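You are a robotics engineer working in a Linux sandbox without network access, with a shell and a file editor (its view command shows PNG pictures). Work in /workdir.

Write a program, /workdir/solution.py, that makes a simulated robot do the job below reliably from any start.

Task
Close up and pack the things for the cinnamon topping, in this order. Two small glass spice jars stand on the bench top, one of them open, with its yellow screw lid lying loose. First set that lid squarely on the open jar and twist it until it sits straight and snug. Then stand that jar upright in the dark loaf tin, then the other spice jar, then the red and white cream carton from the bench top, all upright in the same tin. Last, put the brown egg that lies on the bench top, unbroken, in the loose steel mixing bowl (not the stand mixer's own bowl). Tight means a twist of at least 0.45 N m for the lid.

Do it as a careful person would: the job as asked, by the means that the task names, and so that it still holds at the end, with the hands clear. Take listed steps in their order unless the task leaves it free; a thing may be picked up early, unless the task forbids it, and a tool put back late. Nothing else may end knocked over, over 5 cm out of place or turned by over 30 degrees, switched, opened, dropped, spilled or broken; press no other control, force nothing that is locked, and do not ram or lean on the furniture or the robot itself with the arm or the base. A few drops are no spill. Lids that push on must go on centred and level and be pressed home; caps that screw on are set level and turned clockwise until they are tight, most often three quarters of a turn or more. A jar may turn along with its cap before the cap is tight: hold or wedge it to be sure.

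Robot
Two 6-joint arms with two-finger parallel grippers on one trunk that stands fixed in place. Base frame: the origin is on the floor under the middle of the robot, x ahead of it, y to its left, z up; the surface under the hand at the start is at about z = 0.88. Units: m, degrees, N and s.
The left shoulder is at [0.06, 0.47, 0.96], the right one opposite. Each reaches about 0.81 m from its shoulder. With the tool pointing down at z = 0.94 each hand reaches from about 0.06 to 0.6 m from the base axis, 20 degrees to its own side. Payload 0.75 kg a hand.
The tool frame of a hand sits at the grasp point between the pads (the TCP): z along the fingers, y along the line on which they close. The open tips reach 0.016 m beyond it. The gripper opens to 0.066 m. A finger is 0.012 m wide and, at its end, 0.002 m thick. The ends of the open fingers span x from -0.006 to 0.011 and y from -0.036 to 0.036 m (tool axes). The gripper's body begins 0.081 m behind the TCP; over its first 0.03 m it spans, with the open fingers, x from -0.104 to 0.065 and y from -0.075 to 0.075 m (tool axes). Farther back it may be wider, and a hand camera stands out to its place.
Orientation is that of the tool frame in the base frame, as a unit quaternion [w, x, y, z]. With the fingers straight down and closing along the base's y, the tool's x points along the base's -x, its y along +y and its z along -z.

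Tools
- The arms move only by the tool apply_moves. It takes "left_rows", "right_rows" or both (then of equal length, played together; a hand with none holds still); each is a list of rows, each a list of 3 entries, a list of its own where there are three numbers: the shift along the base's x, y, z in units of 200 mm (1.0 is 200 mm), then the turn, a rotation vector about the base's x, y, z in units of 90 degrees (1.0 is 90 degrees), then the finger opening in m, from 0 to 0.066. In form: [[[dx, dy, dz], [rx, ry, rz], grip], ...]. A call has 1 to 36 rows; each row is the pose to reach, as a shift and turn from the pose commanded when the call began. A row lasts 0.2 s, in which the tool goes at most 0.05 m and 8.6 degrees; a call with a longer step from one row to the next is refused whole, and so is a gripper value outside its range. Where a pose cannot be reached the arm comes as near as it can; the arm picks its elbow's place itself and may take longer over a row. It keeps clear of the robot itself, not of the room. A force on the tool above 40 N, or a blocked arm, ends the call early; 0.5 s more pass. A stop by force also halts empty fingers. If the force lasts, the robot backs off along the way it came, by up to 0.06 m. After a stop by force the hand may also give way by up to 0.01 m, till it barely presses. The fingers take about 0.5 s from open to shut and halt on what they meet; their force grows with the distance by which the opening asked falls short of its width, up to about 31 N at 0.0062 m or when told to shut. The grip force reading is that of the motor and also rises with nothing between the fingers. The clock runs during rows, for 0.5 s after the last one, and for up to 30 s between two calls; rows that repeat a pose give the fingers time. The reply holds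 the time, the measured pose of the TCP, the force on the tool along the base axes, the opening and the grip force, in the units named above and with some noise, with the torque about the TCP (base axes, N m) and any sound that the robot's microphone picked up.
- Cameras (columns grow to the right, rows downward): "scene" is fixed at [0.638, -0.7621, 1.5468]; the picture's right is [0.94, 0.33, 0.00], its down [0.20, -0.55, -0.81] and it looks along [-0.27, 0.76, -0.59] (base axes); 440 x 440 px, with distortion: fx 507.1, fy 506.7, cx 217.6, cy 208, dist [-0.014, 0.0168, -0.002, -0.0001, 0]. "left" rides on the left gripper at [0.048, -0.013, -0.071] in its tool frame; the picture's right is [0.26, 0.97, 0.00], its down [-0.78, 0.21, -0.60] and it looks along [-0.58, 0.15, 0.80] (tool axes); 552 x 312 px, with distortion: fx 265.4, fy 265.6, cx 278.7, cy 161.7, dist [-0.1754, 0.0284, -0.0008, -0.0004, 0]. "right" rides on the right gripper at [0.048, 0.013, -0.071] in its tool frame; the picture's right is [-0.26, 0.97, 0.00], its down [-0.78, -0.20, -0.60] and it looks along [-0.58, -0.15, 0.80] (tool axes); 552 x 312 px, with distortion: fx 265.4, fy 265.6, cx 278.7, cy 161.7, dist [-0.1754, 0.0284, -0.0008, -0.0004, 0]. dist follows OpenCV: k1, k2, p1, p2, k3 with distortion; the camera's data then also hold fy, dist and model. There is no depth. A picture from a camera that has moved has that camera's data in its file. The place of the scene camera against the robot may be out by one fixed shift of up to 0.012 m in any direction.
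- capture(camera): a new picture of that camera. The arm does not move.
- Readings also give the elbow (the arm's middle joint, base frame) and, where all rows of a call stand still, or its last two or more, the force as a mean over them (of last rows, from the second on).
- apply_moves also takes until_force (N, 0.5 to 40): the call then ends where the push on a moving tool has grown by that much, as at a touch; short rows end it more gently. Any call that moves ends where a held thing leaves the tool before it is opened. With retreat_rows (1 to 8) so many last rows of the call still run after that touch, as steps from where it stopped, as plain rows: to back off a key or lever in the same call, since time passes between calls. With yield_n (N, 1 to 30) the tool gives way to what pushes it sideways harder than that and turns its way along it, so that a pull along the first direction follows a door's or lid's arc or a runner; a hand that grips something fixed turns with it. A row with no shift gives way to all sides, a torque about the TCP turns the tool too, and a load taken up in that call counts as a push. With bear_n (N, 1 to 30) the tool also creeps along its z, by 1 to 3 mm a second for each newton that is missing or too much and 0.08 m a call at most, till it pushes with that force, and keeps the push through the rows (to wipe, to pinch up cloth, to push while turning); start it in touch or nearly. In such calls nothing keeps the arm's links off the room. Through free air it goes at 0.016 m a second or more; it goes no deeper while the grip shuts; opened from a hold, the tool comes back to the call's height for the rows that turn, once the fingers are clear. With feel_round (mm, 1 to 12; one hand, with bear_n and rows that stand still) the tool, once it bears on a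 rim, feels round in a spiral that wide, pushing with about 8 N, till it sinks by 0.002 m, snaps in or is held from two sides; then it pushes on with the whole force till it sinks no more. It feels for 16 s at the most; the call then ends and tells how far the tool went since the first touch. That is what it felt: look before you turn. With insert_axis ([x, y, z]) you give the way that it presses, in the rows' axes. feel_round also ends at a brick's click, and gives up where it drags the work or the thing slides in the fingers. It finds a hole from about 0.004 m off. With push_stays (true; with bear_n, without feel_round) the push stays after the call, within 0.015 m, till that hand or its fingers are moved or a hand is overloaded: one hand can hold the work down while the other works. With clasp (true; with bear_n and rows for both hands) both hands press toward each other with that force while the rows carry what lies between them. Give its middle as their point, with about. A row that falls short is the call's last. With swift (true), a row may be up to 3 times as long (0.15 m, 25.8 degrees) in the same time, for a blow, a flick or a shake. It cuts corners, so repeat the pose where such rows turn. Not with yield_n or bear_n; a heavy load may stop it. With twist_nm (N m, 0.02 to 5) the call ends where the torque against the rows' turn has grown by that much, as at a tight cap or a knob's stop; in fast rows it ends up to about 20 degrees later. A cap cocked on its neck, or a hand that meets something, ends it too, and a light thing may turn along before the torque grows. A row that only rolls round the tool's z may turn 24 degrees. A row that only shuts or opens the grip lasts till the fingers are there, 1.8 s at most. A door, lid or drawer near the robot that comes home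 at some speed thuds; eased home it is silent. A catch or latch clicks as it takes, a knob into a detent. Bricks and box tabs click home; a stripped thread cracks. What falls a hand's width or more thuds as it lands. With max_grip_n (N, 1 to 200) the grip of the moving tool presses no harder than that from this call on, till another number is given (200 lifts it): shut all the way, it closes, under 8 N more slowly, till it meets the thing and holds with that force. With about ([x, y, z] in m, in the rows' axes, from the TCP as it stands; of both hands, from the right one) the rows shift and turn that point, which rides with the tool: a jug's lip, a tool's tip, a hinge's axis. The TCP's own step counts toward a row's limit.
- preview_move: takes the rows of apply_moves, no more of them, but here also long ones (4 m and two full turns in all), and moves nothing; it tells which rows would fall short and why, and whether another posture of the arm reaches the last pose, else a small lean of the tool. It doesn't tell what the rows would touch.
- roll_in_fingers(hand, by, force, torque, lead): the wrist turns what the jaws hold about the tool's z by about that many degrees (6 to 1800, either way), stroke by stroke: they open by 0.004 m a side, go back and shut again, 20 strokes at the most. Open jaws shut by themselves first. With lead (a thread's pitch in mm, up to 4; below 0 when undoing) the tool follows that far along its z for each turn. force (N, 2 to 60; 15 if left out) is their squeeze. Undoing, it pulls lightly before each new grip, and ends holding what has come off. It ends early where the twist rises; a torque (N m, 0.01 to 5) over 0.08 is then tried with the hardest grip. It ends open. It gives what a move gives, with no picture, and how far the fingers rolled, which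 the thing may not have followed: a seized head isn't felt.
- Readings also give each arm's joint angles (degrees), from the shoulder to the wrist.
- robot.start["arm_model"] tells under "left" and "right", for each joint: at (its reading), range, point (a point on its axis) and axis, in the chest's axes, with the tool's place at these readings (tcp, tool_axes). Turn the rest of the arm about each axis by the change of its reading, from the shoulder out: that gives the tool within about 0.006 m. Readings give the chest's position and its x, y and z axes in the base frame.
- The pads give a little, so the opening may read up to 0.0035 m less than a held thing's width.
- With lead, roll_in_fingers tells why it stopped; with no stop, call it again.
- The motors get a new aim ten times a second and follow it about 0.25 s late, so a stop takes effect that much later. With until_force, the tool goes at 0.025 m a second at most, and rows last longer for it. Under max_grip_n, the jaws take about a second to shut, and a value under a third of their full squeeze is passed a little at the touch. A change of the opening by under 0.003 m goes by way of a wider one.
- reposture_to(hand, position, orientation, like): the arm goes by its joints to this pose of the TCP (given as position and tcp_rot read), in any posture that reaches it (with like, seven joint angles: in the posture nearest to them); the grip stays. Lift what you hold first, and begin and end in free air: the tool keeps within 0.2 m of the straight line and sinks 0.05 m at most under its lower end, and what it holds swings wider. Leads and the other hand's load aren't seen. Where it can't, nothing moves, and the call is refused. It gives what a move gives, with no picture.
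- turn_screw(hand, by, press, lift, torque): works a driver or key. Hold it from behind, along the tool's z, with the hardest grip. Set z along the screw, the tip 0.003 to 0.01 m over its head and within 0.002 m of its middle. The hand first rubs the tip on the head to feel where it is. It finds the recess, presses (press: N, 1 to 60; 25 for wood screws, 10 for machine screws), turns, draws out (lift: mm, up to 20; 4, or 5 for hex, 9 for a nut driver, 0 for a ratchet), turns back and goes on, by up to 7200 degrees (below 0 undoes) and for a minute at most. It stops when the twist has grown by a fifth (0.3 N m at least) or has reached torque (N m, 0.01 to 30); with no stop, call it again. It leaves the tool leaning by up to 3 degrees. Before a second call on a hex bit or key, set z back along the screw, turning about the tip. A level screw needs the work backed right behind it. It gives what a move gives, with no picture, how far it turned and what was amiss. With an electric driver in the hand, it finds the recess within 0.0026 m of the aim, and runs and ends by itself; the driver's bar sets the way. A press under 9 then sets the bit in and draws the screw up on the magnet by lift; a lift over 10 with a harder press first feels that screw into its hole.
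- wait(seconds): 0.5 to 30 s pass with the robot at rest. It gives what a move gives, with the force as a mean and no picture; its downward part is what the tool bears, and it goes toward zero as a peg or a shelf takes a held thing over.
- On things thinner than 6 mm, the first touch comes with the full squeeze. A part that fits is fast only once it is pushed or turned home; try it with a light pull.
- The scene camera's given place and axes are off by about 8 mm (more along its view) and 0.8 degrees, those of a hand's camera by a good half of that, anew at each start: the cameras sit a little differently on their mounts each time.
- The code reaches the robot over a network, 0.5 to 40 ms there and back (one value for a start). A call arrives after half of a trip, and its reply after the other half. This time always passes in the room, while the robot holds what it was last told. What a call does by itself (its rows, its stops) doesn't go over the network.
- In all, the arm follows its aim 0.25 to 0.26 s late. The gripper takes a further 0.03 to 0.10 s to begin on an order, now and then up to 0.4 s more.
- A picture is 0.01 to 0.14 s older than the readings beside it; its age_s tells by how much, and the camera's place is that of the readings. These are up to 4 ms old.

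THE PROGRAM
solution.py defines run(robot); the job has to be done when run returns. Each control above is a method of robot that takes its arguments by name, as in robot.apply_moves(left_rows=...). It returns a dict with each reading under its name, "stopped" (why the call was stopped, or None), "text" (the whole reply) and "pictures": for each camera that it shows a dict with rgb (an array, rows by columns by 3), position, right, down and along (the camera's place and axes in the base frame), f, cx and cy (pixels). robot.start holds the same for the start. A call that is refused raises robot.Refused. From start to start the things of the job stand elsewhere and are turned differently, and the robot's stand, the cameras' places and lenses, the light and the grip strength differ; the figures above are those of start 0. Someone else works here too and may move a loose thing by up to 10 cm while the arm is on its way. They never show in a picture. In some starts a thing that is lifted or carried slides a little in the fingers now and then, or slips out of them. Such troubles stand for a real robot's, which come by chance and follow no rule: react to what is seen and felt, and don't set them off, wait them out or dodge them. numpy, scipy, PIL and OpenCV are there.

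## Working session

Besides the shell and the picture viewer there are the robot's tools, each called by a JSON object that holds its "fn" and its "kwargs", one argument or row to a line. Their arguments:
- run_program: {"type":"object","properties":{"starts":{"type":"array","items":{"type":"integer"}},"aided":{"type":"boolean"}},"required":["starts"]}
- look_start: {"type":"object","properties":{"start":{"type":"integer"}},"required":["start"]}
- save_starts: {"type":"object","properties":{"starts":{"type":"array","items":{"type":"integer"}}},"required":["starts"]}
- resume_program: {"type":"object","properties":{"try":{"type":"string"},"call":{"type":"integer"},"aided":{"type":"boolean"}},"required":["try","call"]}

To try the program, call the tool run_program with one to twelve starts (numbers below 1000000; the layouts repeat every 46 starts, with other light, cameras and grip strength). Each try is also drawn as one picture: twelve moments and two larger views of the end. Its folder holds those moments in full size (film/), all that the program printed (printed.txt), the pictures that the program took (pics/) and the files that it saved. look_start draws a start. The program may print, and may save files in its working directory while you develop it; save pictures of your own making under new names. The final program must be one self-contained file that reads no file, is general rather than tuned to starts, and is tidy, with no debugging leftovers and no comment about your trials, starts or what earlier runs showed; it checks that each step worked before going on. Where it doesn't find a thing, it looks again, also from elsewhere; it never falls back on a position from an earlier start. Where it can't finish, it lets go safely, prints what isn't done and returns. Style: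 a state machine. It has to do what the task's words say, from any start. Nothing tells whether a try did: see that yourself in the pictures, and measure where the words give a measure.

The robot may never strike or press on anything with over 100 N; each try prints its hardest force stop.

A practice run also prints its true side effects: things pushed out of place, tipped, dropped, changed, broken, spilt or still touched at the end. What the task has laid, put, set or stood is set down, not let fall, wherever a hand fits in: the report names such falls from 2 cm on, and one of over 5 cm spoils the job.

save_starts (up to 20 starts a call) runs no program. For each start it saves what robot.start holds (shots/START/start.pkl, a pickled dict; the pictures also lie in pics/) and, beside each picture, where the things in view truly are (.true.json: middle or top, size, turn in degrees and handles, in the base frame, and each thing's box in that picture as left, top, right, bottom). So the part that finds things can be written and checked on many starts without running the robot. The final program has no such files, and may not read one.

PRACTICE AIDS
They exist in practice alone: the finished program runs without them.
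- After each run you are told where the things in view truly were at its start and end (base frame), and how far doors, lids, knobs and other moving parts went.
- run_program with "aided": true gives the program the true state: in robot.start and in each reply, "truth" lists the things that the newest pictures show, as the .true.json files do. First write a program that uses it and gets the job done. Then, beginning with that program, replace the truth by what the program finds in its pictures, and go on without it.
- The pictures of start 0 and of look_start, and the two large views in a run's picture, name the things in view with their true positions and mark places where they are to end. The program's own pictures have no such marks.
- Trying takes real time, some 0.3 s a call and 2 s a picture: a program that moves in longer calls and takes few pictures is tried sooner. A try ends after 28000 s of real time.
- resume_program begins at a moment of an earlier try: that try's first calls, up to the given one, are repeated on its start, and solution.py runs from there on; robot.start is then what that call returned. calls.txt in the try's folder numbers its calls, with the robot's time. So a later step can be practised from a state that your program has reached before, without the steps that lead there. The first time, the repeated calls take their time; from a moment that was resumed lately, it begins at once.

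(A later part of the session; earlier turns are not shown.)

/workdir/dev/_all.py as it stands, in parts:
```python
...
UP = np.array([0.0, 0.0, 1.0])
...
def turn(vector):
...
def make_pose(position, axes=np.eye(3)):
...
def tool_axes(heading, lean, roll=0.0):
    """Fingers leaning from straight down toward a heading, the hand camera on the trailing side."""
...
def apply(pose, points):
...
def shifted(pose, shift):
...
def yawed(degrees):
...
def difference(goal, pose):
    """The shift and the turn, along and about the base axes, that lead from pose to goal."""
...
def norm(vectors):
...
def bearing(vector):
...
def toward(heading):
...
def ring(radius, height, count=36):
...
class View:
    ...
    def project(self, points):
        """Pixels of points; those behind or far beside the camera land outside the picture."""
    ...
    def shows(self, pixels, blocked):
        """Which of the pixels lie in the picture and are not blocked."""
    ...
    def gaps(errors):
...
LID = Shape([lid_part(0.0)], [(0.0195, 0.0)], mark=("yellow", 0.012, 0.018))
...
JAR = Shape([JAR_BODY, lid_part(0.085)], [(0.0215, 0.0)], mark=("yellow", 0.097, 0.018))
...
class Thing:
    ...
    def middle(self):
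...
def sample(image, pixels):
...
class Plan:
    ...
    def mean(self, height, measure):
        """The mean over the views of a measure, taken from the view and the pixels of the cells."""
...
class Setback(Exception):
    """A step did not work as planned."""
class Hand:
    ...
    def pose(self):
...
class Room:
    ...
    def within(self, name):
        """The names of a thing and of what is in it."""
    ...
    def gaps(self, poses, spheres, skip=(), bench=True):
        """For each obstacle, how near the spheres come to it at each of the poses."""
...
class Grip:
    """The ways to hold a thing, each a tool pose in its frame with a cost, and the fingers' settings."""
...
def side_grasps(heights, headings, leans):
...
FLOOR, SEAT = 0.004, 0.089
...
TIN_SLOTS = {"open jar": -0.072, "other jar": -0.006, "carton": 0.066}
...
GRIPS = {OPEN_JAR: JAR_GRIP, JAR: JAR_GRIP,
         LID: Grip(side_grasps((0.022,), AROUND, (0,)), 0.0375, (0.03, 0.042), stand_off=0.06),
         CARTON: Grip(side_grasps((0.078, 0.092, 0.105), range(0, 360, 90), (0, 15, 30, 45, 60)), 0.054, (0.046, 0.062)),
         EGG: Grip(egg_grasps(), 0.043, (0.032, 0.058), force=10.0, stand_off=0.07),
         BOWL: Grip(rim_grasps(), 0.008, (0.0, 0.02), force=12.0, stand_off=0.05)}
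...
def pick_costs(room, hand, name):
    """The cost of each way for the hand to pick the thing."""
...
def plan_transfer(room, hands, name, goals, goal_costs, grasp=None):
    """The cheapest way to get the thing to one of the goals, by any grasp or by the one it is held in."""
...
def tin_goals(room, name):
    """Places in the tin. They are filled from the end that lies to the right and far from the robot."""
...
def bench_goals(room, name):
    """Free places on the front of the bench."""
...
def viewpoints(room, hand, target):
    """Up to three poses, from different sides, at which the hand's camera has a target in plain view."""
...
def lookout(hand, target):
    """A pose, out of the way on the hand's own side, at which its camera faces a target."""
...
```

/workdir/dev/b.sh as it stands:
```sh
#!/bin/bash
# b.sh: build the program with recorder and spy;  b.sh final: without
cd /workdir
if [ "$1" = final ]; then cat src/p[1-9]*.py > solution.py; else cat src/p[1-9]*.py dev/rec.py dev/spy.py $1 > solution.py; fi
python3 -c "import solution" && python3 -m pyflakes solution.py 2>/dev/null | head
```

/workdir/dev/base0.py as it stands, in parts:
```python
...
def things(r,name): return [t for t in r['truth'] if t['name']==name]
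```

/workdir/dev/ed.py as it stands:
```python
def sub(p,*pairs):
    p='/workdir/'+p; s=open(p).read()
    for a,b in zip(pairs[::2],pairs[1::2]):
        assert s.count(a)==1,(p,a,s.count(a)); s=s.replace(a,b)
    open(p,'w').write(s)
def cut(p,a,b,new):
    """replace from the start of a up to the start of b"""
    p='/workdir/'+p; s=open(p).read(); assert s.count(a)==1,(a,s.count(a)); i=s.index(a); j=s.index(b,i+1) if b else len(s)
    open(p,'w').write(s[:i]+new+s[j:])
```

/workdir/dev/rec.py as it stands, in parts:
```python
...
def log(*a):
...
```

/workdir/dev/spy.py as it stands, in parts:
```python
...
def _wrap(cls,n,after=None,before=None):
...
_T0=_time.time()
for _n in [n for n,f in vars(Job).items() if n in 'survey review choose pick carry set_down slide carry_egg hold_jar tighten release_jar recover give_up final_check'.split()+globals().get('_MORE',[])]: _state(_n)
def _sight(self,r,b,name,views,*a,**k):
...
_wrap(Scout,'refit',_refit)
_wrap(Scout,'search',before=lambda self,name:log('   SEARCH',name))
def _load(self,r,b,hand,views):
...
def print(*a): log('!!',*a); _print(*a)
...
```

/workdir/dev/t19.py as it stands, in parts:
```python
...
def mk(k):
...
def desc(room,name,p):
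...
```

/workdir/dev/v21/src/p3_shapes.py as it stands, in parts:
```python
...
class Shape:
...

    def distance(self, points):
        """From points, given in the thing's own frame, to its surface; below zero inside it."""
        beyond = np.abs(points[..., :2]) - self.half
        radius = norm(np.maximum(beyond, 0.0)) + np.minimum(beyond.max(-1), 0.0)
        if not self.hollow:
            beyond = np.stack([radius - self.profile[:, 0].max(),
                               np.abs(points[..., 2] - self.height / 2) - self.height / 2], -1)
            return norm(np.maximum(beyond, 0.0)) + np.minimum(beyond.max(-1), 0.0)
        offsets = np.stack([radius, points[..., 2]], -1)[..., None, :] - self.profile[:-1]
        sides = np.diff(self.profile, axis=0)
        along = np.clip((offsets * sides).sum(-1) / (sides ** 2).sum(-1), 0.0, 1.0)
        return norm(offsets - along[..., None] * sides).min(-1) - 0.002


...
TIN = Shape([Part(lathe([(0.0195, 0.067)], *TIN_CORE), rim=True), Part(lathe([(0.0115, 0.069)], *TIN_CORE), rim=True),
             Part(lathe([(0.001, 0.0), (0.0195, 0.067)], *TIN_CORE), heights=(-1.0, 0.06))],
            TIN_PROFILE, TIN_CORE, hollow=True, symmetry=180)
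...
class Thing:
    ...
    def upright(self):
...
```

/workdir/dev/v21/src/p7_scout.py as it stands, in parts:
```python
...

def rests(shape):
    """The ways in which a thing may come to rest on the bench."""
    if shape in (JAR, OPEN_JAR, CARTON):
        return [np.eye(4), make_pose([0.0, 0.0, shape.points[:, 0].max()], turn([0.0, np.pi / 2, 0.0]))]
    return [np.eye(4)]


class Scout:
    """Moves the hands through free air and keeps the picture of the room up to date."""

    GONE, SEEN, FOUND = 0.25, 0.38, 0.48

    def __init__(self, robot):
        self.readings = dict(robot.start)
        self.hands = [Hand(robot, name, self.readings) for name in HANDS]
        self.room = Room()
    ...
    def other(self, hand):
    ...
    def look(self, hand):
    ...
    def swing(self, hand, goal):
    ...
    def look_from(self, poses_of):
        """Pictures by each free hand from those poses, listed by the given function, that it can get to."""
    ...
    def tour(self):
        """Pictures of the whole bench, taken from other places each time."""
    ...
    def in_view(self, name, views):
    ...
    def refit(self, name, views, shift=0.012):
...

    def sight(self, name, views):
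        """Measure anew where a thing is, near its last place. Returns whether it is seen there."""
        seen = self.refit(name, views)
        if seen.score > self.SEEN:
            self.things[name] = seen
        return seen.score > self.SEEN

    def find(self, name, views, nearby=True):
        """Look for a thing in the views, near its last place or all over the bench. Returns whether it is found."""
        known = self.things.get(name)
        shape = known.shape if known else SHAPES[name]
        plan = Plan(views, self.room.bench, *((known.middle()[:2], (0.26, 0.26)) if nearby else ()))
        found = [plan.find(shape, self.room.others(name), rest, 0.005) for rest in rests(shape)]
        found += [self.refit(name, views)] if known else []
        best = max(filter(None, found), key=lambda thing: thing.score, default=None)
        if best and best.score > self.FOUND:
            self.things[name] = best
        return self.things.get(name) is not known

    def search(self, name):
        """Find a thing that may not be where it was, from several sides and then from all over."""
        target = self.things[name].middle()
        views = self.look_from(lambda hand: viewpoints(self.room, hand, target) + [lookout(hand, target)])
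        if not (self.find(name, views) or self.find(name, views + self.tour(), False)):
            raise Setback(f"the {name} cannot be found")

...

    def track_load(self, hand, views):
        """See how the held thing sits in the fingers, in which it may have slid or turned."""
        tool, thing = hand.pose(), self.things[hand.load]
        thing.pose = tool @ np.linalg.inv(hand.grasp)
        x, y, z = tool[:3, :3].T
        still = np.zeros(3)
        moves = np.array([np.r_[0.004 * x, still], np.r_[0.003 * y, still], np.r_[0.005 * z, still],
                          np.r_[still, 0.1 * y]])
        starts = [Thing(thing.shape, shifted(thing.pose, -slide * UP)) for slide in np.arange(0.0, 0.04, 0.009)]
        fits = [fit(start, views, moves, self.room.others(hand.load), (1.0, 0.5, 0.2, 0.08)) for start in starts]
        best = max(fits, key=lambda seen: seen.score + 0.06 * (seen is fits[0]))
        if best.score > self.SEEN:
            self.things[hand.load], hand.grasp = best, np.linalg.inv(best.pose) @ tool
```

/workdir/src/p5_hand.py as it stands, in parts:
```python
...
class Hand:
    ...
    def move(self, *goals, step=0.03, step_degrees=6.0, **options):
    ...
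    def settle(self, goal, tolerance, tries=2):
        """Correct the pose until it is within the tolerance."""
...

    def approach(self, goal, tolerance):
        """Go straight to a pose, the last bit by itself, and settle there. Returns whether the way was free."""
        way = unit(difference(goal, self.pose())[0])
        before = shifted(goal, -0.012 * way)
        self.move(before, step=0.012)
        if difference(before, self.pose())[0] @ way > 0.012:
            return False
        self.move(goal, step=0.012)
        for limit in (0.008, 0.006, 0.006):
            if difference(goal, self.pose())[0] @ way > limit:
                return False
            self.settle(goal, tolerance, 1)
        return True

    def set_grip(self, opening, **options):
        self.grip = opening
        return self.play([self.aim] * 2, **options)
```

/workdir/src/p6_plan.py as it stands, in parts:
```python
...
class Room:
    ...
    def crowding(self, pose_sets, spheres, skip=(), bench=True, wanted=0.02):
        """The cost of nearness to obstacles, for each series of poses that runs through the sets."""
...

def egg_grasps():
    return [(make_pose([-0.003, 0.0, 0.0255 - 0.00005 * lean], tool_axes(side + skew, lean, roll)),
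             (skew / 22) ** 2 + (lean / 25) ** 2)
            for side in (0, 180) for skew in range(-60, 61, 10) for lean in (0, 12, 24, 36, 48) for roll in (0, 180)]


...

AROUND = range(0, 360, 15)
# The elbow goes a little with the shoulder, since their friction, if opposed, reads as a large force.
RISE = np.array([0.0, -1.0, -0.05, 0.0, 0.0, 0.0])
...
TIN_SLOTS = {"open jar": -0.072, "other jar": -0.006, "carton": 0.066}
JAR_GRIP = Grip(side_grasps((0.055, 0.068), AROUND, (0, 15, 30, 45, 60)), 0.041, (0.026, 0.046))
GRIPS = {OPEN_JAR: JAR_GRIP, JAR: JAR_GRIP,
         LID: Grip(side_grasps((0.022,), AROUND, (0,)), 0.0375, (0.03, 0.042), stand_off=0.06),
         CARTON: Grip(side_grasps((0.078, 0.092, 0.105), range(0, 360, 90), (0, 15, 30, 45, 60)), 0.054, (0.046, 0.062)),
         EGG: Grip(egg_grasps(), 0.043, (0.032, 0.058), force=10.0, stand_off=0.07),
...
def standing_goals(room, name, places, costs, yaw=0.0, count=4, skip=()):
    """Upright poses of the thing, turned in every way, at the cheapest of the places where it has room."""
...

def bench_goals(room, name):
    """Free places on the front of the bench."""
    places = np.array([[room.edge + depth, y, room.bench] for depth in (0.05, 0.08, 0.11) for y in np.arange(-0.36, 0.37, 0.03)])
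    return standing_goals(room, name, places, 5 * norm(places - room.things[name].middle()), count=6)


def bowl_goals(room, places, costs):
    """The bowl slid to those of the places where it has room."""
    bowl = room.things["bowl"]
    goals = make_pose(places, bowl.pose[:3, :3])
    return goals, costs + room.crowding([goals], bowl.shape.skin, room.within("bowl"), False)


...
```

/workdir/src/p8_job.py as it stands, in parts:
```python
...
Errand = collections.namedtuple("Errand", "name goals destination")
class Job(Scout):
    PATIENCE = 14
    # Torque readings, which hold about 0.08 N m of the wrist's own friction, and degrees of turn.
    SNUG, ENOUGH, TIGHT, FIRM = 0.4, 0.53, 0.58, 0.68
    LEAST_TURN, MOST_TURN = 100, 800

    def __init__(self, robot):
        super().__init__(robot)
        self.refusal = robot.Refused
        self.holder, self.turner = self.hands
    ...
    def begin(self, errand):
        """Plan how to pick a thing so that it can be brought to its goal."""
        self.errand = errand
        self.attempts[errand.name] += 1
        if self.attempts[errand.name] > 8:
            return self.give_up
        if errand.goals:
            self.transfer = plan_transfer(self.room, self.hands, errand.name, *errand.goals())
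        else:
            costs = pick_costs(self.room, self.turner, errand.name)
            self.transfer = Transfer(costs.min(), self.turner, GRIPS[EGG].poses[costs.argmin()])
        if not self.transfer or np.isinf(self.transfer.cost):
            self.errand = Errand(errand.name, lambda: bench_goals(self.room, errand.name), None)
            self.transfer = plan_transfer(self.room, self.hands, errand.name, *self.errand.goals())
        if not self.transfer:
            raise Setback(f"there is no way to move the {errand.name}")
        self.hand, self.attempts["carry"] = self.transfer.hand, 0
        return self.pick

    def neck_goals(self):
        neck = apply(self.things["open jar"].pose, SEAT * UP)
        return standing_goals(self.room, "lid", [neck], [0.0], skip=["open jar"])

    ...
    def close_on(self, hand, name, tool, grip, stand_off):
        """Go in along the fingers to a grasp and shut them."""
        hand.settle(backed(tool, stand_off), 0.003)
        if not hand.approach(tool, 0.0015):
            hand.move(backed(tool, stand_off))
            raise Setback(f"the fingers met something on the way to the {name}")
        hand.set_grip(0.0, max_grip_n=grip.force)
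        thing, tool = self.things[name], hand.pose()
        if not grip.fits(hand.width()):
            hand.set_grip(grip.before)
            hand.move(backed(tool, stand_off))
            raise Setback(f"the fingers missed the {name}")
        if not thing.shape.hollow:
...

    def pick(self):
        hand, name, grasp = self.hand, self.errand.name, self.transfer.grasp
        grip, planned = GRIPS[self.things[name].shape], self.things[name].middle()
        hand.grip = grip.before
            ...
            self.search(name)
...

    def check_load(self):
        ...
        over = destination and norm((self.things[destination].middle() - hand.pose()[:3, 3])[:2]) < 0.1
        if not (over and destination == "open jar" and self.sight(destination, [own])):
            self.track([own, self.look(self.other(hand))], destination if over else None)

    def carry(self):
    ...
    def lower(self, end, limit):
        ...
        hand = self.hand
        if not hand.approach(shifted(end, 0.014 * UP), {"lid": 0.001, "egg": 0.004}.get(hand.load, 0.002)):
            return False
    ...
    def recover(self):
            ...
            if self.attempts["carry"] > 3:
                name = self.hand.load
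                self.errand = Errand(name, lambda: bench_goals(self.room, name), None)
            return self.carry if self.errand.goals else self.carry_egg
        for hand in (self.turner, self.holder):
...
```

```bash
cd /workdir && cat > /tmp/e2.py <<'EOF'
import sys; sys.path.insert(0,'dev')
from ed import *
sub('src/p8_job.py','shifted(end, 0.014 * UP)','shifted(end, 0.018 * UP)')
cut('src/p7_scout.py','    def sight(','    def find(','''    def marked(self, name, views):
        """How much of a thing's colour shows where it should, in the best of the views."""
        thing = self.things[name]
        if not thing.shape.mark:
            return 0.0
        colour, height, radius = thing.shape.mark
        spots = apply(thing.pose, height * UP) + ring(radius / 2, 0.0, 12)
        return max(np.mean(sample(view.colours[colour], pixels[None])[0] * view.shows(pixels, view.fingers))
                   for view in views for pixels in [view.project(spots)])

    def sight(self, name, views):
        """Measure anew where a thing is, near its last place. Returns whether it is seen there."""
        seen = self.refit(name, views)
        if seen.score > self.SEEN:
            self.things[name] = seen
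        return seen.score > self.SEEN or self.marked(name, views) > 0.85

    def stays(self, name, views, least):
        """Whether the views show a thing in its place. What lies in the bowl may have rolled a little."""
        marked = self.marked(name, views) > 0.4
        if name in self.room.within("bowl")[1:] and marked:
            return True
        stayed, moved = (self.refit(name, views, shift).score for shift in (0.004, 0.03))
        return stayed > moved - 0.15 and (stayed > least or marked)

''')
cut('src/p7_scout.py','    def search(','    def track_load','''    def search(self, name, needed=True):
        """Find a thing that may not be where it was, from several sides and then from all over."""
        target = self.things[name].middle()
        views = self.look_from(lambda hand: viewpoints(self.room, hand, target) + [lookout(hand, target)])
        showing = self.in_view(name, views)
        if showing and self.stays(name, showing, self.SEEN) or self.find(name, views):
            return
        if needed and not self.find(name, views + self.tour(), False):
            raise Setback(f"the {name} cannot be found")

    def track(self, views, needed=None):
        """Check that the things in view are still in their places, and search for those that are not."""
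        for name in [name for name in self.things if name not in [hand.load for hand in self.hands]]:
            showing, least = self.in_view(name, views), self.SEEN if name == needed else self.GONE
            if (showing or name == needed) and not self.stays(name, showing or views, least):
                self.search(name, name == needed)

''')
sub('src/p8_job.py',
'''        if not (over and destination == "open jar" and self.sight(destination, [own])):
            self.track([own, self.look(self.other(hand))], destination if over else None)
''','''        self.track([own, self.look(self.other(hand))], destination if over else None)
''',
'''        self.hand, self.attempts["carry"] = self.transfer.hand, 0
        return self.pick
''','''        self.hand, self.attempts["carry"] = self.transfer.hand, 0
        return self.find_neck if self.errand.destination == "open jar" else self.pick
''',
'''    def pick(self):
''','''    def find_neck(self):
        """Measure the jar from where its lid is to be put on, as the lid will hide the neck then."""
        hand, planned = self.hand, self.things["open jar"].middle()
        hand.grip = GRIPS[LID].before
        self.swing(hand, shifted(self.transfer.goal @ self.transfer.grasp, 0.025 * UP))
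        if not self.sight("open jar", [self.look(hand)]):
            self.search("open jar")
        return self.pick if norm(self.things["open jar"].middle() - planned) < 0.012 else self.choose

    def pick(self):
''')
sub('dev/spy.py',"final_check'","find_neck'",
"_wrap(Scout,'search',before=lambda self,name:log('   SEARCH',name))","_wrap(Scout,'search',before=lambda self,name,*a:log('   SEARCH',name,*a))\n_wrap(Scout,'stays',lambda self,r,b,name,views,least:(not r or name=='egg') and log('   stays',name,r,round(float(self.marked(name,views)),2)))")
EOF
python3 /tmp/e2.py; dev/b.sh; cat dev/lays.py | head -30
cat > dev/t23.py <<'EOF'
"""planner on lying things"""
from t19 import *
def lying(room,name,rng,in_tin=False):
    th=room.things[name]; rest=rests(th.shape)[1]; p0=th.pose[:3,3].copy()
    for _ in range(200):
        ax=yawed(rng.uniform(0,360)); c=p0+rng.uniform(0.02,.09)*toward(rng.uniform(0,360))
        if in_tin:
            tin=room.things['tin'].pose; ax=tin[:3,:3]@yawed(rng.choice([0,180])+rng.uniform(-12,12)); c=apply(tin,[rng.uniform(-.05,.05),rng.uniform(-.025,.025),FLOOR])
        P=make_pose(c-ax@[th.shape.height/2,0,0],ax)@rest; t=Thing(th.shape,P); sk=th.shape.skin
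        if in_tin: sk=sk[apply(P,sk[:,:3])[:,2]>room.bench+.012]
        if t.middle()[0]>room.edge+.03 and room.gaps(P,sk,[name],False).min()>0.002: return t
def cases(n,seed=0,in_tin=False):
    rng=np.random.default_rng(seed)
    for i in range(n):
        k=i%34; room=mk(k); del room.things['lid']; room.things['open jar'].shape=JAR
        name=list(TIN_SLOTS)[rng.integers(3)]; room.things['open jar'].pose=make_pose([room.edge+.04,rng.uniform(-.15,0),.88])
        for nm in TIN_SLOTS:
            if nm==name: break
            g,c=tin_goals(room,nm); room.things[nm].pose=g[c.argmin()]
        t=lying(room,name,rng,in_tin)
        if t: room.things[name]=t; yield k,room,name
if __name__=='__main__':
    for k,room,name in cases(24):
        t0=time.time(); th=room.things[name]
        pc=[round(float(pick_costs(room,h,name).min()),1) for h in H.values()]
        p=plan_transfer(room,H.values(),name,*tin_goals(room,name)); q=None if p else plan_transfer(room,H.values(),name,*bench_goals(room,name))
        print(k,th.middle()[:2],f'top->{bearing(th.pose[:3,2]):.0f}',pc,desc(room,name,p),'|',desc(room,name,q) if not p else '',f'{time.time()-t0:.0f}s',flush=True)
EOF
cd dev; timeout 550 python3 t23.py
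```

```text
from lib import *
import json
def layout(k):
    T={}
    for c in ('scene','left','right'):
        j=json.load(open(f'/workdir/shots/{k}/pics/000_{c}.true.json')); j=j if isinstance(j,list) else j.get('things',j)
        for t in j: T[(t['name'],tuple(t.get('centre',t.get('top'))))]=t
    return list(T.values())
START=pickle.load(open('/workdir/shots/0/start.pkl','rb'))
if __name__=='__main__':
    a=Arm('right',START); print(np.degrees(a.limits).T,a.points,a.tool,norm(a.points[2]-a.points[1]),norm(a.points[4]-a.points[2]),norm(a.tool[:3,3]-a.points[4]))
    import collections; C=collections.defaultdict(list)
    for k in range(34):
        L=layout(k); lid=[t for t in L if t['name']=='lid' and t['centre'][2]<.9]
        if not lid: print(k,'no lid'); continue
        e=lid[0]['centre'][0]-.06
        for t in L:
            if 'centre' in t and t['centre'][2]>.87: C[t['name']].append([t['centre'][0]-e,t['centre'][1],t['centre'][2]]+t.get('size',[0,0,0]))
    for n,v in C.items(): v=np.array(v); print(n,len(v),v[:,:3].min(0),v[:,:3].max(0),v[:,3:].max(0))
def scene_of(k):
    L=layout(k); g=lambda n:[t for t in L if t['name']==n]; P=lambda t,yaw=0:make_pose(list(t.get('centre',t.get('top'))[:2])+[.88],turn(UP*np.radians(yaw)))
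    lids=g('lid'); lid=[t for t in lids if t['centre'][2]<.9][0]; jars=sorted(g('spice jar'),key=lambda t:t['centre'][1])
    T=dict(lid=Thing(LID,P(lid)),jar1=Thing(OPEN_JAR,P(jars[0])),jar2=Thing(JAR,P(jars[1])),carton=Thing(CARTON,P(g('single cream carton')[0],g('single cream carton')[0]['yaw'])),
      egg=Thing(EGG,P(g('egg')[0],g('egg')[0]['yaw']+90)),tin=Thing(TIN,P(g('loaf tin')[0],g('loaf tin')[0]['yaw'])),bowl=Thing(BOWL,P((g('bowl')+g('steel mixing bowl')+[dict(centre=[lid['centre'][0]+.32,-.22])])[0])))
    return T,lid['centre'][0]-.06
0 [0.44 0.34] top->15 [6.0, inf] carto l c15.6 L30r h78 up86v g142/12 s91 |  2s
1 [0.31 0.01] top->-51 [inf, inf] other jar: NONE | other jar: NONE 0s
2 [0.37 0.36] top->-165 [2.7, inf] carto l c9.3 L30 h92 up86 g38/25 s168 |  1s
3 [ 0.37 -0.11] top->-112 [inf, 5.6] open  r c17.4 L30r h68 up86 g18/5 s55 |  0s
4 [0.28 0.22] top->116 [5.9, inf] other l c11.8 L60r h68 up86 g34/16 s72 |  0s
5 [0.31 0.2 ] top->-40 [inf, inf] carton: NONE | carton: NONE 1s
6 [ 0.32 -0.05] top->-77 [inf, 5.4] open  r c14.9 L45 h68 up86 g50/12 s71 |  0s
7 [ 0.37 -0.13] top->-73 [inf, inf] open jar: NONE | open jar: NONE 0s
8 [0.31 0.15] top->33 [inf, inf] other jar: NONE | other jar: NONE 0s
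9 [0.29 0.09] top->179 [4.3, 6.3] other l c8.1 L60r h55 up60 g49/16 s103 |  2s
10 [ 0.47 -0.06] top->-98 [inf, 5.7] open  r c25.2 L30r h68 up60v g23/2 s5 |  1s
11 [0.51 0.23] top->-49 [inf, inf] other jar: NONE | other jar: NONE 0s
12 [0.45 0.24] top->84 [inf, inf] other jar: NONE | other jar: NONE 0s
13 [ 0.39 -0.13] top->-166 [inf, 4.4] open  r c11.9 L60r h68 up86 g73/16 s14 |  0s
14 [0.46 0.25] top->-139 [2.8, inf] carto l c9.5 L30r h92 up86 g15/21 s117 |  0s
15 [ 0.39 -0.17] top->-87 [inf, 5.3] open  r c16.9 L45r h68 up86 g47/9 s12 |  0s
16 [0.34 0.04] top->-12 [inf, inf] open jar: NONE | open jar: NONE 0s
17 [ 0.42 -0.09] top->-40 [inf, 10.9] open jar: NONE | open  r c13.2 L30r h68 up16 g8/22 s54 2s
18 [0.36 0.21] top->104 [2.8, inf] carto l c11.6 L30r h105 up86 g131/9 s81 |  0s
19 [ 0.31 -0.1 ] top->-64 [inf, inf] open jar: NONE | open jar: NONE 0s
20 [ 0.28 -0.03] top->28 [inf, inf] open jar: NONE | open jar: NONE 0s
21 [ 0.36 -0.07] top->-20 [inf, inf] open jar: NONE | open jar: NONE 0s
22 [0.43 0.31] top->155 [6.5, inf] other l c18.4 L30 h68 up100v g36/11 s77 |  1s
23 [ 0.37 -0.06] top->111 [6.6, inf] open  l c16.2 L45 h68 up86 g22/15 s44 |  0s
```

```bash
cd /workdir && cat > /tmp/e3.py <<'EOF'
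import sys; sys.path.insert(0,'dev')
from ed import *
cut('src/p7_scout.py','def rests(','class Scout','')
sub('src/p7_scout.py','for rest in rests(shape)]','for rest in shape.rests()]')
sub('src/p3_shapes.py','''    def distance(self, points):
        """From points, given''','''    def rests(self):
        """The ways in which the thing may come to rest: as it should, or, if it is tall, with its top along x."""
        lying = make_pose([-self.height / 2, 0.0, self.points[:, 0].max()], turn([0.0, np.pi / 2, 0.0]))
        return [np.eye(4), lying] if self.height > 0.08 and not self.hollow else [np.eye(4)]

    def distance(self, points):
        """From points, given''')
sub('src/p6_plan.py',
'AROUND, (0, 15, 30, 45, 60)), 0.041','AROUND, LEANS), 0.041',
'range(0, 360, 90), (0, 15, 30, 45, 60))','range(0, 360, 90), LEANS)',
'AROUND = range(0, 360, 15)\n','AROUND, LEANS = range(0, 360, 15), range(0, 91, 15)\n')
cut('src/p6_plan.py','def bench_goals(','def bowl_goals','''def bench_goals(room, hands, name):
    """Free places on the front of the bench. A thing that cannot be stood there is laid down with its top
    toward a shoulder, since from there it can be picked and set upright."""
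    thing = room.things[name]
    places = np.array([[room.edge + depth, y, room.bench]
                       for depth in (0.05, 0.08, 0.11) for y in np.arange(-0.39, 0.4, 0.03)])
    goals, costs = standing_goals(room, name, places, 5 * norm(places - thing.middle()), count=6)
    for hand, rest in itertools.product(hands, [] if thing.upright() else thing.shape.rests()[1:]):
        ways = [hand.arm.shoulder - place for place in places]
        lying = np.array([make_pose(place, yawed(bearing(way))) @ rest for place, way in zip(places, ways)])
        extra = (25 + 5 * norm(places - thing.middle()) + 50 * np.maximum(norm(ways) - 0.4, 0.0)
                 + room.crowding([lying], thing.shape.skin, [name], False, 0.06) + 10 * (places[:, 0] < room.edge + 0.06))
        best = np.argsort(extra)[:4]
        goals, costs = np.r_[goals, lying[best]], np.r_[costs, extra[best]]
    return goals, costs


''')
sub('src/p8_job.py','''            self.errand = Errand(errand.name, lambda: bench_goals(self.room, errand.name), None)
''','''            self.errand = self.aside(errand.name)
''','''                name = self.hand.load
                self.errand = Errand(name, lambda: bench_goals(self.room, name), None)
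''','''                self.errand = self.aside(self.hand.load)
''','''    def neck_goals(self):
''','''    def aside(self, name):
        return Errand(name, lambda: bench_goals(self.room, self.hands, name), None)

    def neck_goals(self):
''')
sub('dev/t23.py','rests(th.shape)[1]','th.shape.rests()[1]','c-ax@[th.shape.height/2,0,0]','c')
cut('dev/t23.py',"if __name__",None,'''if __name__=='__main__':
    for k,room,name in cases(int(sys.argv[1]),int(sys.argv[2]),len(sys.argv)>3):
        t0=time.time(); th=room.things[name]; line=f"{k} {th.middle()[:2]} top->{bearing(th.pose[:3,2]):.0f}"
        for step in range(4):
            p=plan_transfer(room,H.values(),name,*tin_goals(room,name))
            if p: line+=' TIN '+desc(room,name,p); break
            p=plan_transfer(room,H.values(),name,*bench_goals(room,H.values(),name))
            if not p: line+=f" STUCK {[round(float(pick_costs(room,h,name).min()),1) for h in H.values()]}"; break
            line+=(' STAND ' if p.goal[2,2]>.9 else ' LAY ')+desc(room,name,p); th.pose=p.goal
        print(line,f'{time.time()-t0:.0f}s',flush=True)
''')
EOF
python3 /tmp/e3.py; cd dev; timeout 550 python3 t23.py 30 0
```

```text
0 [0.44 0.34] top->15 TIN carto l c15.6 L30r h78 up86v g142/12 s91 2s
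1 [0.31 0.01] top->-51 STAND other r c14.2 L0 h55 up16 g18/59 s51 TIN other l c6.3 L30 h68 up86 g40/16 s37 2s
2 [0.37 0.36] top->-165 TIN carto l c9.3 L30 h92 up86 g38/25 s168 1s
3 [ 0.37 -0.11] top->-112 TIN open  r c17.4 L30r h68 up86 g18/5 s55 0s
4 [0.28 0.22] top->116 TIN other l c11.8 L60r h68 up86 g34/16 s72 0s
5 [0.31 0.2 ] top->-40 TIN carto l c13.2 L15r h105 up86 g18/12 s135 0s
6 [ 0.32 -0.05] top->-77 TIN open  r c14.9 L45 h68 up86 g50/12 s71 0s
7 [ 0.37 -0.13] top->-73 STUCK [inf, inf] 1s
8 [0.31 0.15] top->33 STAND other l c12.6 L15r h55 up16 g10/52 s172 TIN other l c5.9 L30 h68 up86 g40/16 s70 2s
9 [0.29 0.09] top->179 TIN other l c8.1 L60r h55 up60 g49/16 s103 2s
10 [ 0.47 -0.06] top->-98 TIN open  r c25.2 L30r h68 up60v g23/2 s5 1s
11 [0.51 0.23] top->-49 LAY other l c45.3 L0 h68 up16v g12/28 s64 TIN other l c18.8 L30 h68 up86 g16/8 s75 1s
12 [0.45 0.24] top->84 STUCK [inf, inf] 1s
13 [ 0.39 -0.13] top->-166 TIN open  r c11.9 L60r h68 up86 g73/16 s14 0s
14 [0.46 0.25] top->-139 TIN carto l c9.5 L30r h92 up86 g15/21 s117 0s
15 [ 0.39 -0.17] top->-87 TIN open  r c16.9 L45r h68 up86 g47/9 s12 0s
16 [0.34 0.04] top->-12 STAND open  l c13.5 L0 h68 up16 g41/59 s60 TIN open  l c7.0 L30 h68 up86 g40/16 s28 1s
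17 [ 0.42 -0.09] top->-40 STAND open  r c13.2 L30r h68 up16 g8/22 s54 TIN open  r c9.2 L45r h68 up86 g21/13 s21 3s
18 [0.36 0.21] top->104 TIN carto l c11.6 L30r h105 up86 g131/9 s81 1s
19 [ 0.31 -0.1 ] top->-64 STAND open  r c15.7 L0 h55 up16 g10/59 s137 TIN open  r c6.0 L30 h68 up86 g38/16 s77 1s
20 [ 0.28 -0.03] top->28 STAND open  l c12.4 L15r h55 up16 g13/59 s44 TIN open  r c6.3 L30 h68 up86 g38/16 s47 2s
21 [ 0.36 -0.07] top->-20 STAND open  r c12.2 L15r h55 up16v g12/52 s68 TIN open  r c6.5 L30 h68 up86 g38/16 s43 1s
22 [0.43 0.31] top->155 TIN other l c18.4 L30 h68 up100v g36/11 s77 1s
23 [ 0.37 -0.06] top->111 TIN open  l c16.2 L45 h68 up86 g22/15 s44 0s
24 [0.31 0.01] top->66 STAND other l c15.4 L0 h55 up16 g13/59 s61 TIN other l c6.3 L30 h68 up86 g40/16 s37 2s
25 [0.36 0.35] top->-15 TIN carto l c10.9 L30r h92 up86 g47/21 s113 1s
26 [0.35 0.01] top->51 STAND other l c13.3 L15r h55 up16 g11/52 s60 TIN other l c6.1 L30 h68 up86 g40/16 s41 2s
27 [0.39 0.22] top->142 TIN carto l c11.1 L30 h92 up86 g119/25 s55 0s
28 [0.46 0.28] top->-171 TIN carto l c11.0 L30r h92 up86 g112/21 s36 0s
29 [0.3 0.2] top->-154 TIN other l c11.1 L60r h68 up86 g92/16 s37 2s
```

```bash
cd /workdir/dev && cat > t24.py <<'EOF'
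from t23 import *
import _all
def grip(hs,before):
    g=Grip(side_grasps(hs,(-30,-15,0,15,30),LEANS),0.041,(0.026,0.046)); g.before=before; return g
opts=[((.055,.068),.063),((.055,.068),.054),((.055,.068,.025,.04,.09),.063),((.055,.068,.025,.04,.09),.054)]
for tin in (False,True):
    res=[]
    for k,room,name in cases(200,1,tin):
        if name=='carton': res.append([np.isfinite(min(pick_costs(room,h,name).min() for h in H.values()))]*4+[1]); continue
        r=[]
        for o in opts:
            GRIPS[JAR]=grip(*o); r.append(np.isfinite(min(pick_costs(room,h,name).min() for h in H.values())))
        res.append(r+[0])
    res=np.array(res,float); print(tin,len(res),'jar',res[res[:,4]==0].mean(0)[:4],'carton',res[res[:,4]==1].mean(0)[0])
EOF
timeout 550 python3 t24.py
```

```text
False 200 jar [0.82 0.87 0.91 0.92] carton 1.0
True 200 jar [0.1  0.23 0.19 0.32] carton 0.2054794520547945
```

```bash
cd /workdir && python3 - <<'EOF'
import re,glob
for f in sorted(glob.glob('runs/0[12]*/out.txt')):
    L=open(f).read().split('\n'); last=None
    for l in L:
        if 'grip' in l and ' 0.0 w' in l: last=l[:14]; n=0
        m=re.search(r'load (.*?) \[.*slid\(tool\) \[(.*?)\]',l)
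        if m:
            n+=1; v=[float(x) for x in m[2].split()]
            if max(map(abs,v))>4.5: print(f[5:18],'grip at',last,'check',n,re.sub(' +',' ',l)[:130])
        if 'left the tool' in l and '!!' in l: print(f[5:18],'grip at',last,l[:100])
EOF
```

```text
018_start2/ou grip at [175 326s]     check 1 [178 328s] load other jar [177, 178] w 0.0411 slid(tool) [ 5.2 -1. -0.6] [0. 0.1 0. ] [0.2836 0.3766 0.9644] tilt1 s0.41 
019_start2/ou grip at [52 132s]      check 2 [57 137s] load open jar [57] w 0.0411 slid(tool) [ 0.5 -0.2 22.9] [-0. 1. -0.] [ 0.2896 -0.1132 0.8799] tilt1 s0.75 
019_start2/ou grip at [240 493s]     check 1 [242 496s] load open jar [242] w 0.0377 slid(tool) [17. 1.4 32.6] [ 0. -0.7 0. ] [ 0.2779 -0.1207 0.9316] tilt1 s0.54 
021_start10/o grip at [79 169s]      check 1 [81 171s] load lid [81] w 0.0378 slid(tool) [-1.2 -0. 4.8] [ 0. 0.2 -0. ] [ 0.4186 -0.0742 0.9997] tilt1 s0.58 
021_start10/o grip at [178 333s]     check 1 [180 335s] load other jar [180] w 0.0378 slid(tool) [18.9 2.6 33.9] [-0. 3. 0.] [0.3929 0.3545 0.9331] tilt4 s0.55 
021_start4/ou grip at [169 320s]     [170 323s] !! Setback in pick: the left arm was stopped: stopped in row 8 (left hand): the held thin
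021_start7/ou grip at [210 390s]     [211 391s] !! Setback in slide: the right arm was stopped: stopped in row 4 (right hand): the held t
```

```bash
cd /workdir && cat > /tmp/e4.py <<'EOF'
import sys; sys.path.insert(0,'dev')
from ed import *
sub('src/p6_plan.py','''def egg_grasps():''','''def lying_jar_grasps():
    """From above, also off the jar's middle, so that a finger rolls it away from what it lies against."""
    return [(make_pose([-0.003, side, height], tool_axes(0, lean, roll)), 4 + 80 * abs(height - 0.05) + 400 * abs(side))
            for height in (0.025, 0.04, 0.055, 0.07, 0.09) for side in (-0.015, -0.008, 0.0, 0.008, 0.015)
            for lean in (75, 90, 105) for roll in (0, 180)]


def egg_grasps():''','AROUND, LEANS), 0.041','AROUND, LEANS[:5]) + lying_jar_grasps(), 0.041')
EOF
python3 /tmp/e4.py; cd dev; (timeout 500 python3 t23.py 60 1 > /tmp/a.txt &) ; timeout 500 python3 t23.py 40 2 tin > /tmp/b.txt; sleep 20; grep -c . /tmp/a.txt /tmp/b.txt;  grep -v TIN /tmp/a.txt; echo; grep -c TIN /tmp/b.txt; head -20 /tmp/b.txt
```

```text
/tmp/a.txt:49
/tmp/b.txt:40
21 [ 0.39 -0.06] top->-87 STUCK [inf, inf] 1s

19
0 [0.42 0.04] top->91 STUCK [inf, inf] 1s
1 [ 0.46 -0.  ] top->-94 TIN open  r c26.5 L15r h90 up34 g8/7 s51 0s
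2 [0.41 0.18] top->76 STAND open  l c21.9 L0 h90 up60v g9/29 s140 TIN open  l c5.8 L15 h55 up86 g22/14 s59 3s
3 [0.49 0.04] top->-90 STUCK [inf, inf] 1s
4 [0.45 0.08] top->101 TIN other l c23.0 L15 h90 up60v g3/16 s105 0s
5 [0.44 0.01] top->-98 STUCK [inf, inf] 1s
6 [0.42 0.11] top->81 STAND open  l c20.6 L15r h55 up86 g9/38 s104 TIN open  l c5.8 L30 h68 up86 g25/16 s72 2s
7 [ 0.47 -0.03] top->82 STUCK [inf, inf] 1s
8 [0.43 0.07] top->-101 LAY other l c49.7 L15r h25 up86 g7/18 s84 TIN other l c17.4 L30 h68 up86 g17/11 s105 2s
9 [0.41 0.11] top->83 STUCK [inf, inf] 1s
10 [0.44 0.08] top->-9 STAND other l c26.9 L0 h40 up86v g8/20 s55 TIN other l c5.6 L30 h68 up86 g24/16 s80 2s
11 [0.51 0.03] top->99 STAND open  l c24.6 L15r h90 up34v g8/14 s37 TIN open  r c7.4 L30 h68 up86 g19/15 s51 4s
12 [0.51 0.  ] top->97 STUCK [20.4, inf] 4s
13 [0.49 0.09] top->95 STAND other l c19.2 L15r h55 up86 g9/55 s50 TIN other l c6.2 L30 h68 up86 g40/16 s41 3s
14 [0.43 0.02] top->-87 LAY other l c54.2 L15r h25 up86 g8/18 s59 TIN other l c18.0 L30 h68 up86 g83/11 s67 2s
15 [0.47 0.14] top->-86 LAY open  l c69.6 L15r h40 up86 g7/3 s85 LAY open  l c48.9 L15r h40 up86 g11/11 s97 LAY open  l c48.9 L15r h40 up86 g11/11 s97 LAY open  l c48.9 L15r h40 up86 g11/11 s97 4s
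16 [0.49 0.06] top->-84 STUCK [inf, inf] 1s
17 [0.53 0.08] top->-87 STUCK [19.6, inf] 1s
18 [0.5  0.03] top->-97 STUCK [inf, inf] 1s
19 [0.44 0.01] top->80 TIN open  l c33.6 L15r h90 up60 g7/17 s53 1s
```

```bash
cd /workdir && cat > /tmp/e5.py <<'EOF'
import sys; sys.path.insert(0,'dev')
from ed import *
cut('src/p5_hand.py','    def approach(','    def set_grip','''    def approach(self, goal, way, tolerance):
        """Go along a way to a pose, the last bit by itself, and settle there. Returns whether the way was free."""
        def still_to_go():
            return difference(goal, self.pose())[0] @ way

        if still_to_go() > 0.025:
            self.move(shifted(goal, -0.012 * way), step=0.012)
        for limit in (0.025, 0.008, 0.006, 0.006):
            if still_to_go() > limit:
                return False
            self.settle(goal, tolerance, 1)
        return True

''')
sub('src/p8_job.py','hand.approach(tool, 0.0015)','hand.approach(tool, tool[:3, 2], 0.0015)','shifted(end, 0.018 * UP), {','shifted(end, 0.018 * UP), -UP, {','PATIENCE = 14','PATIENCE = 20')
EOF
python3 /tmp/e5.py; dev/b.sh
```

```text
(no output)
```

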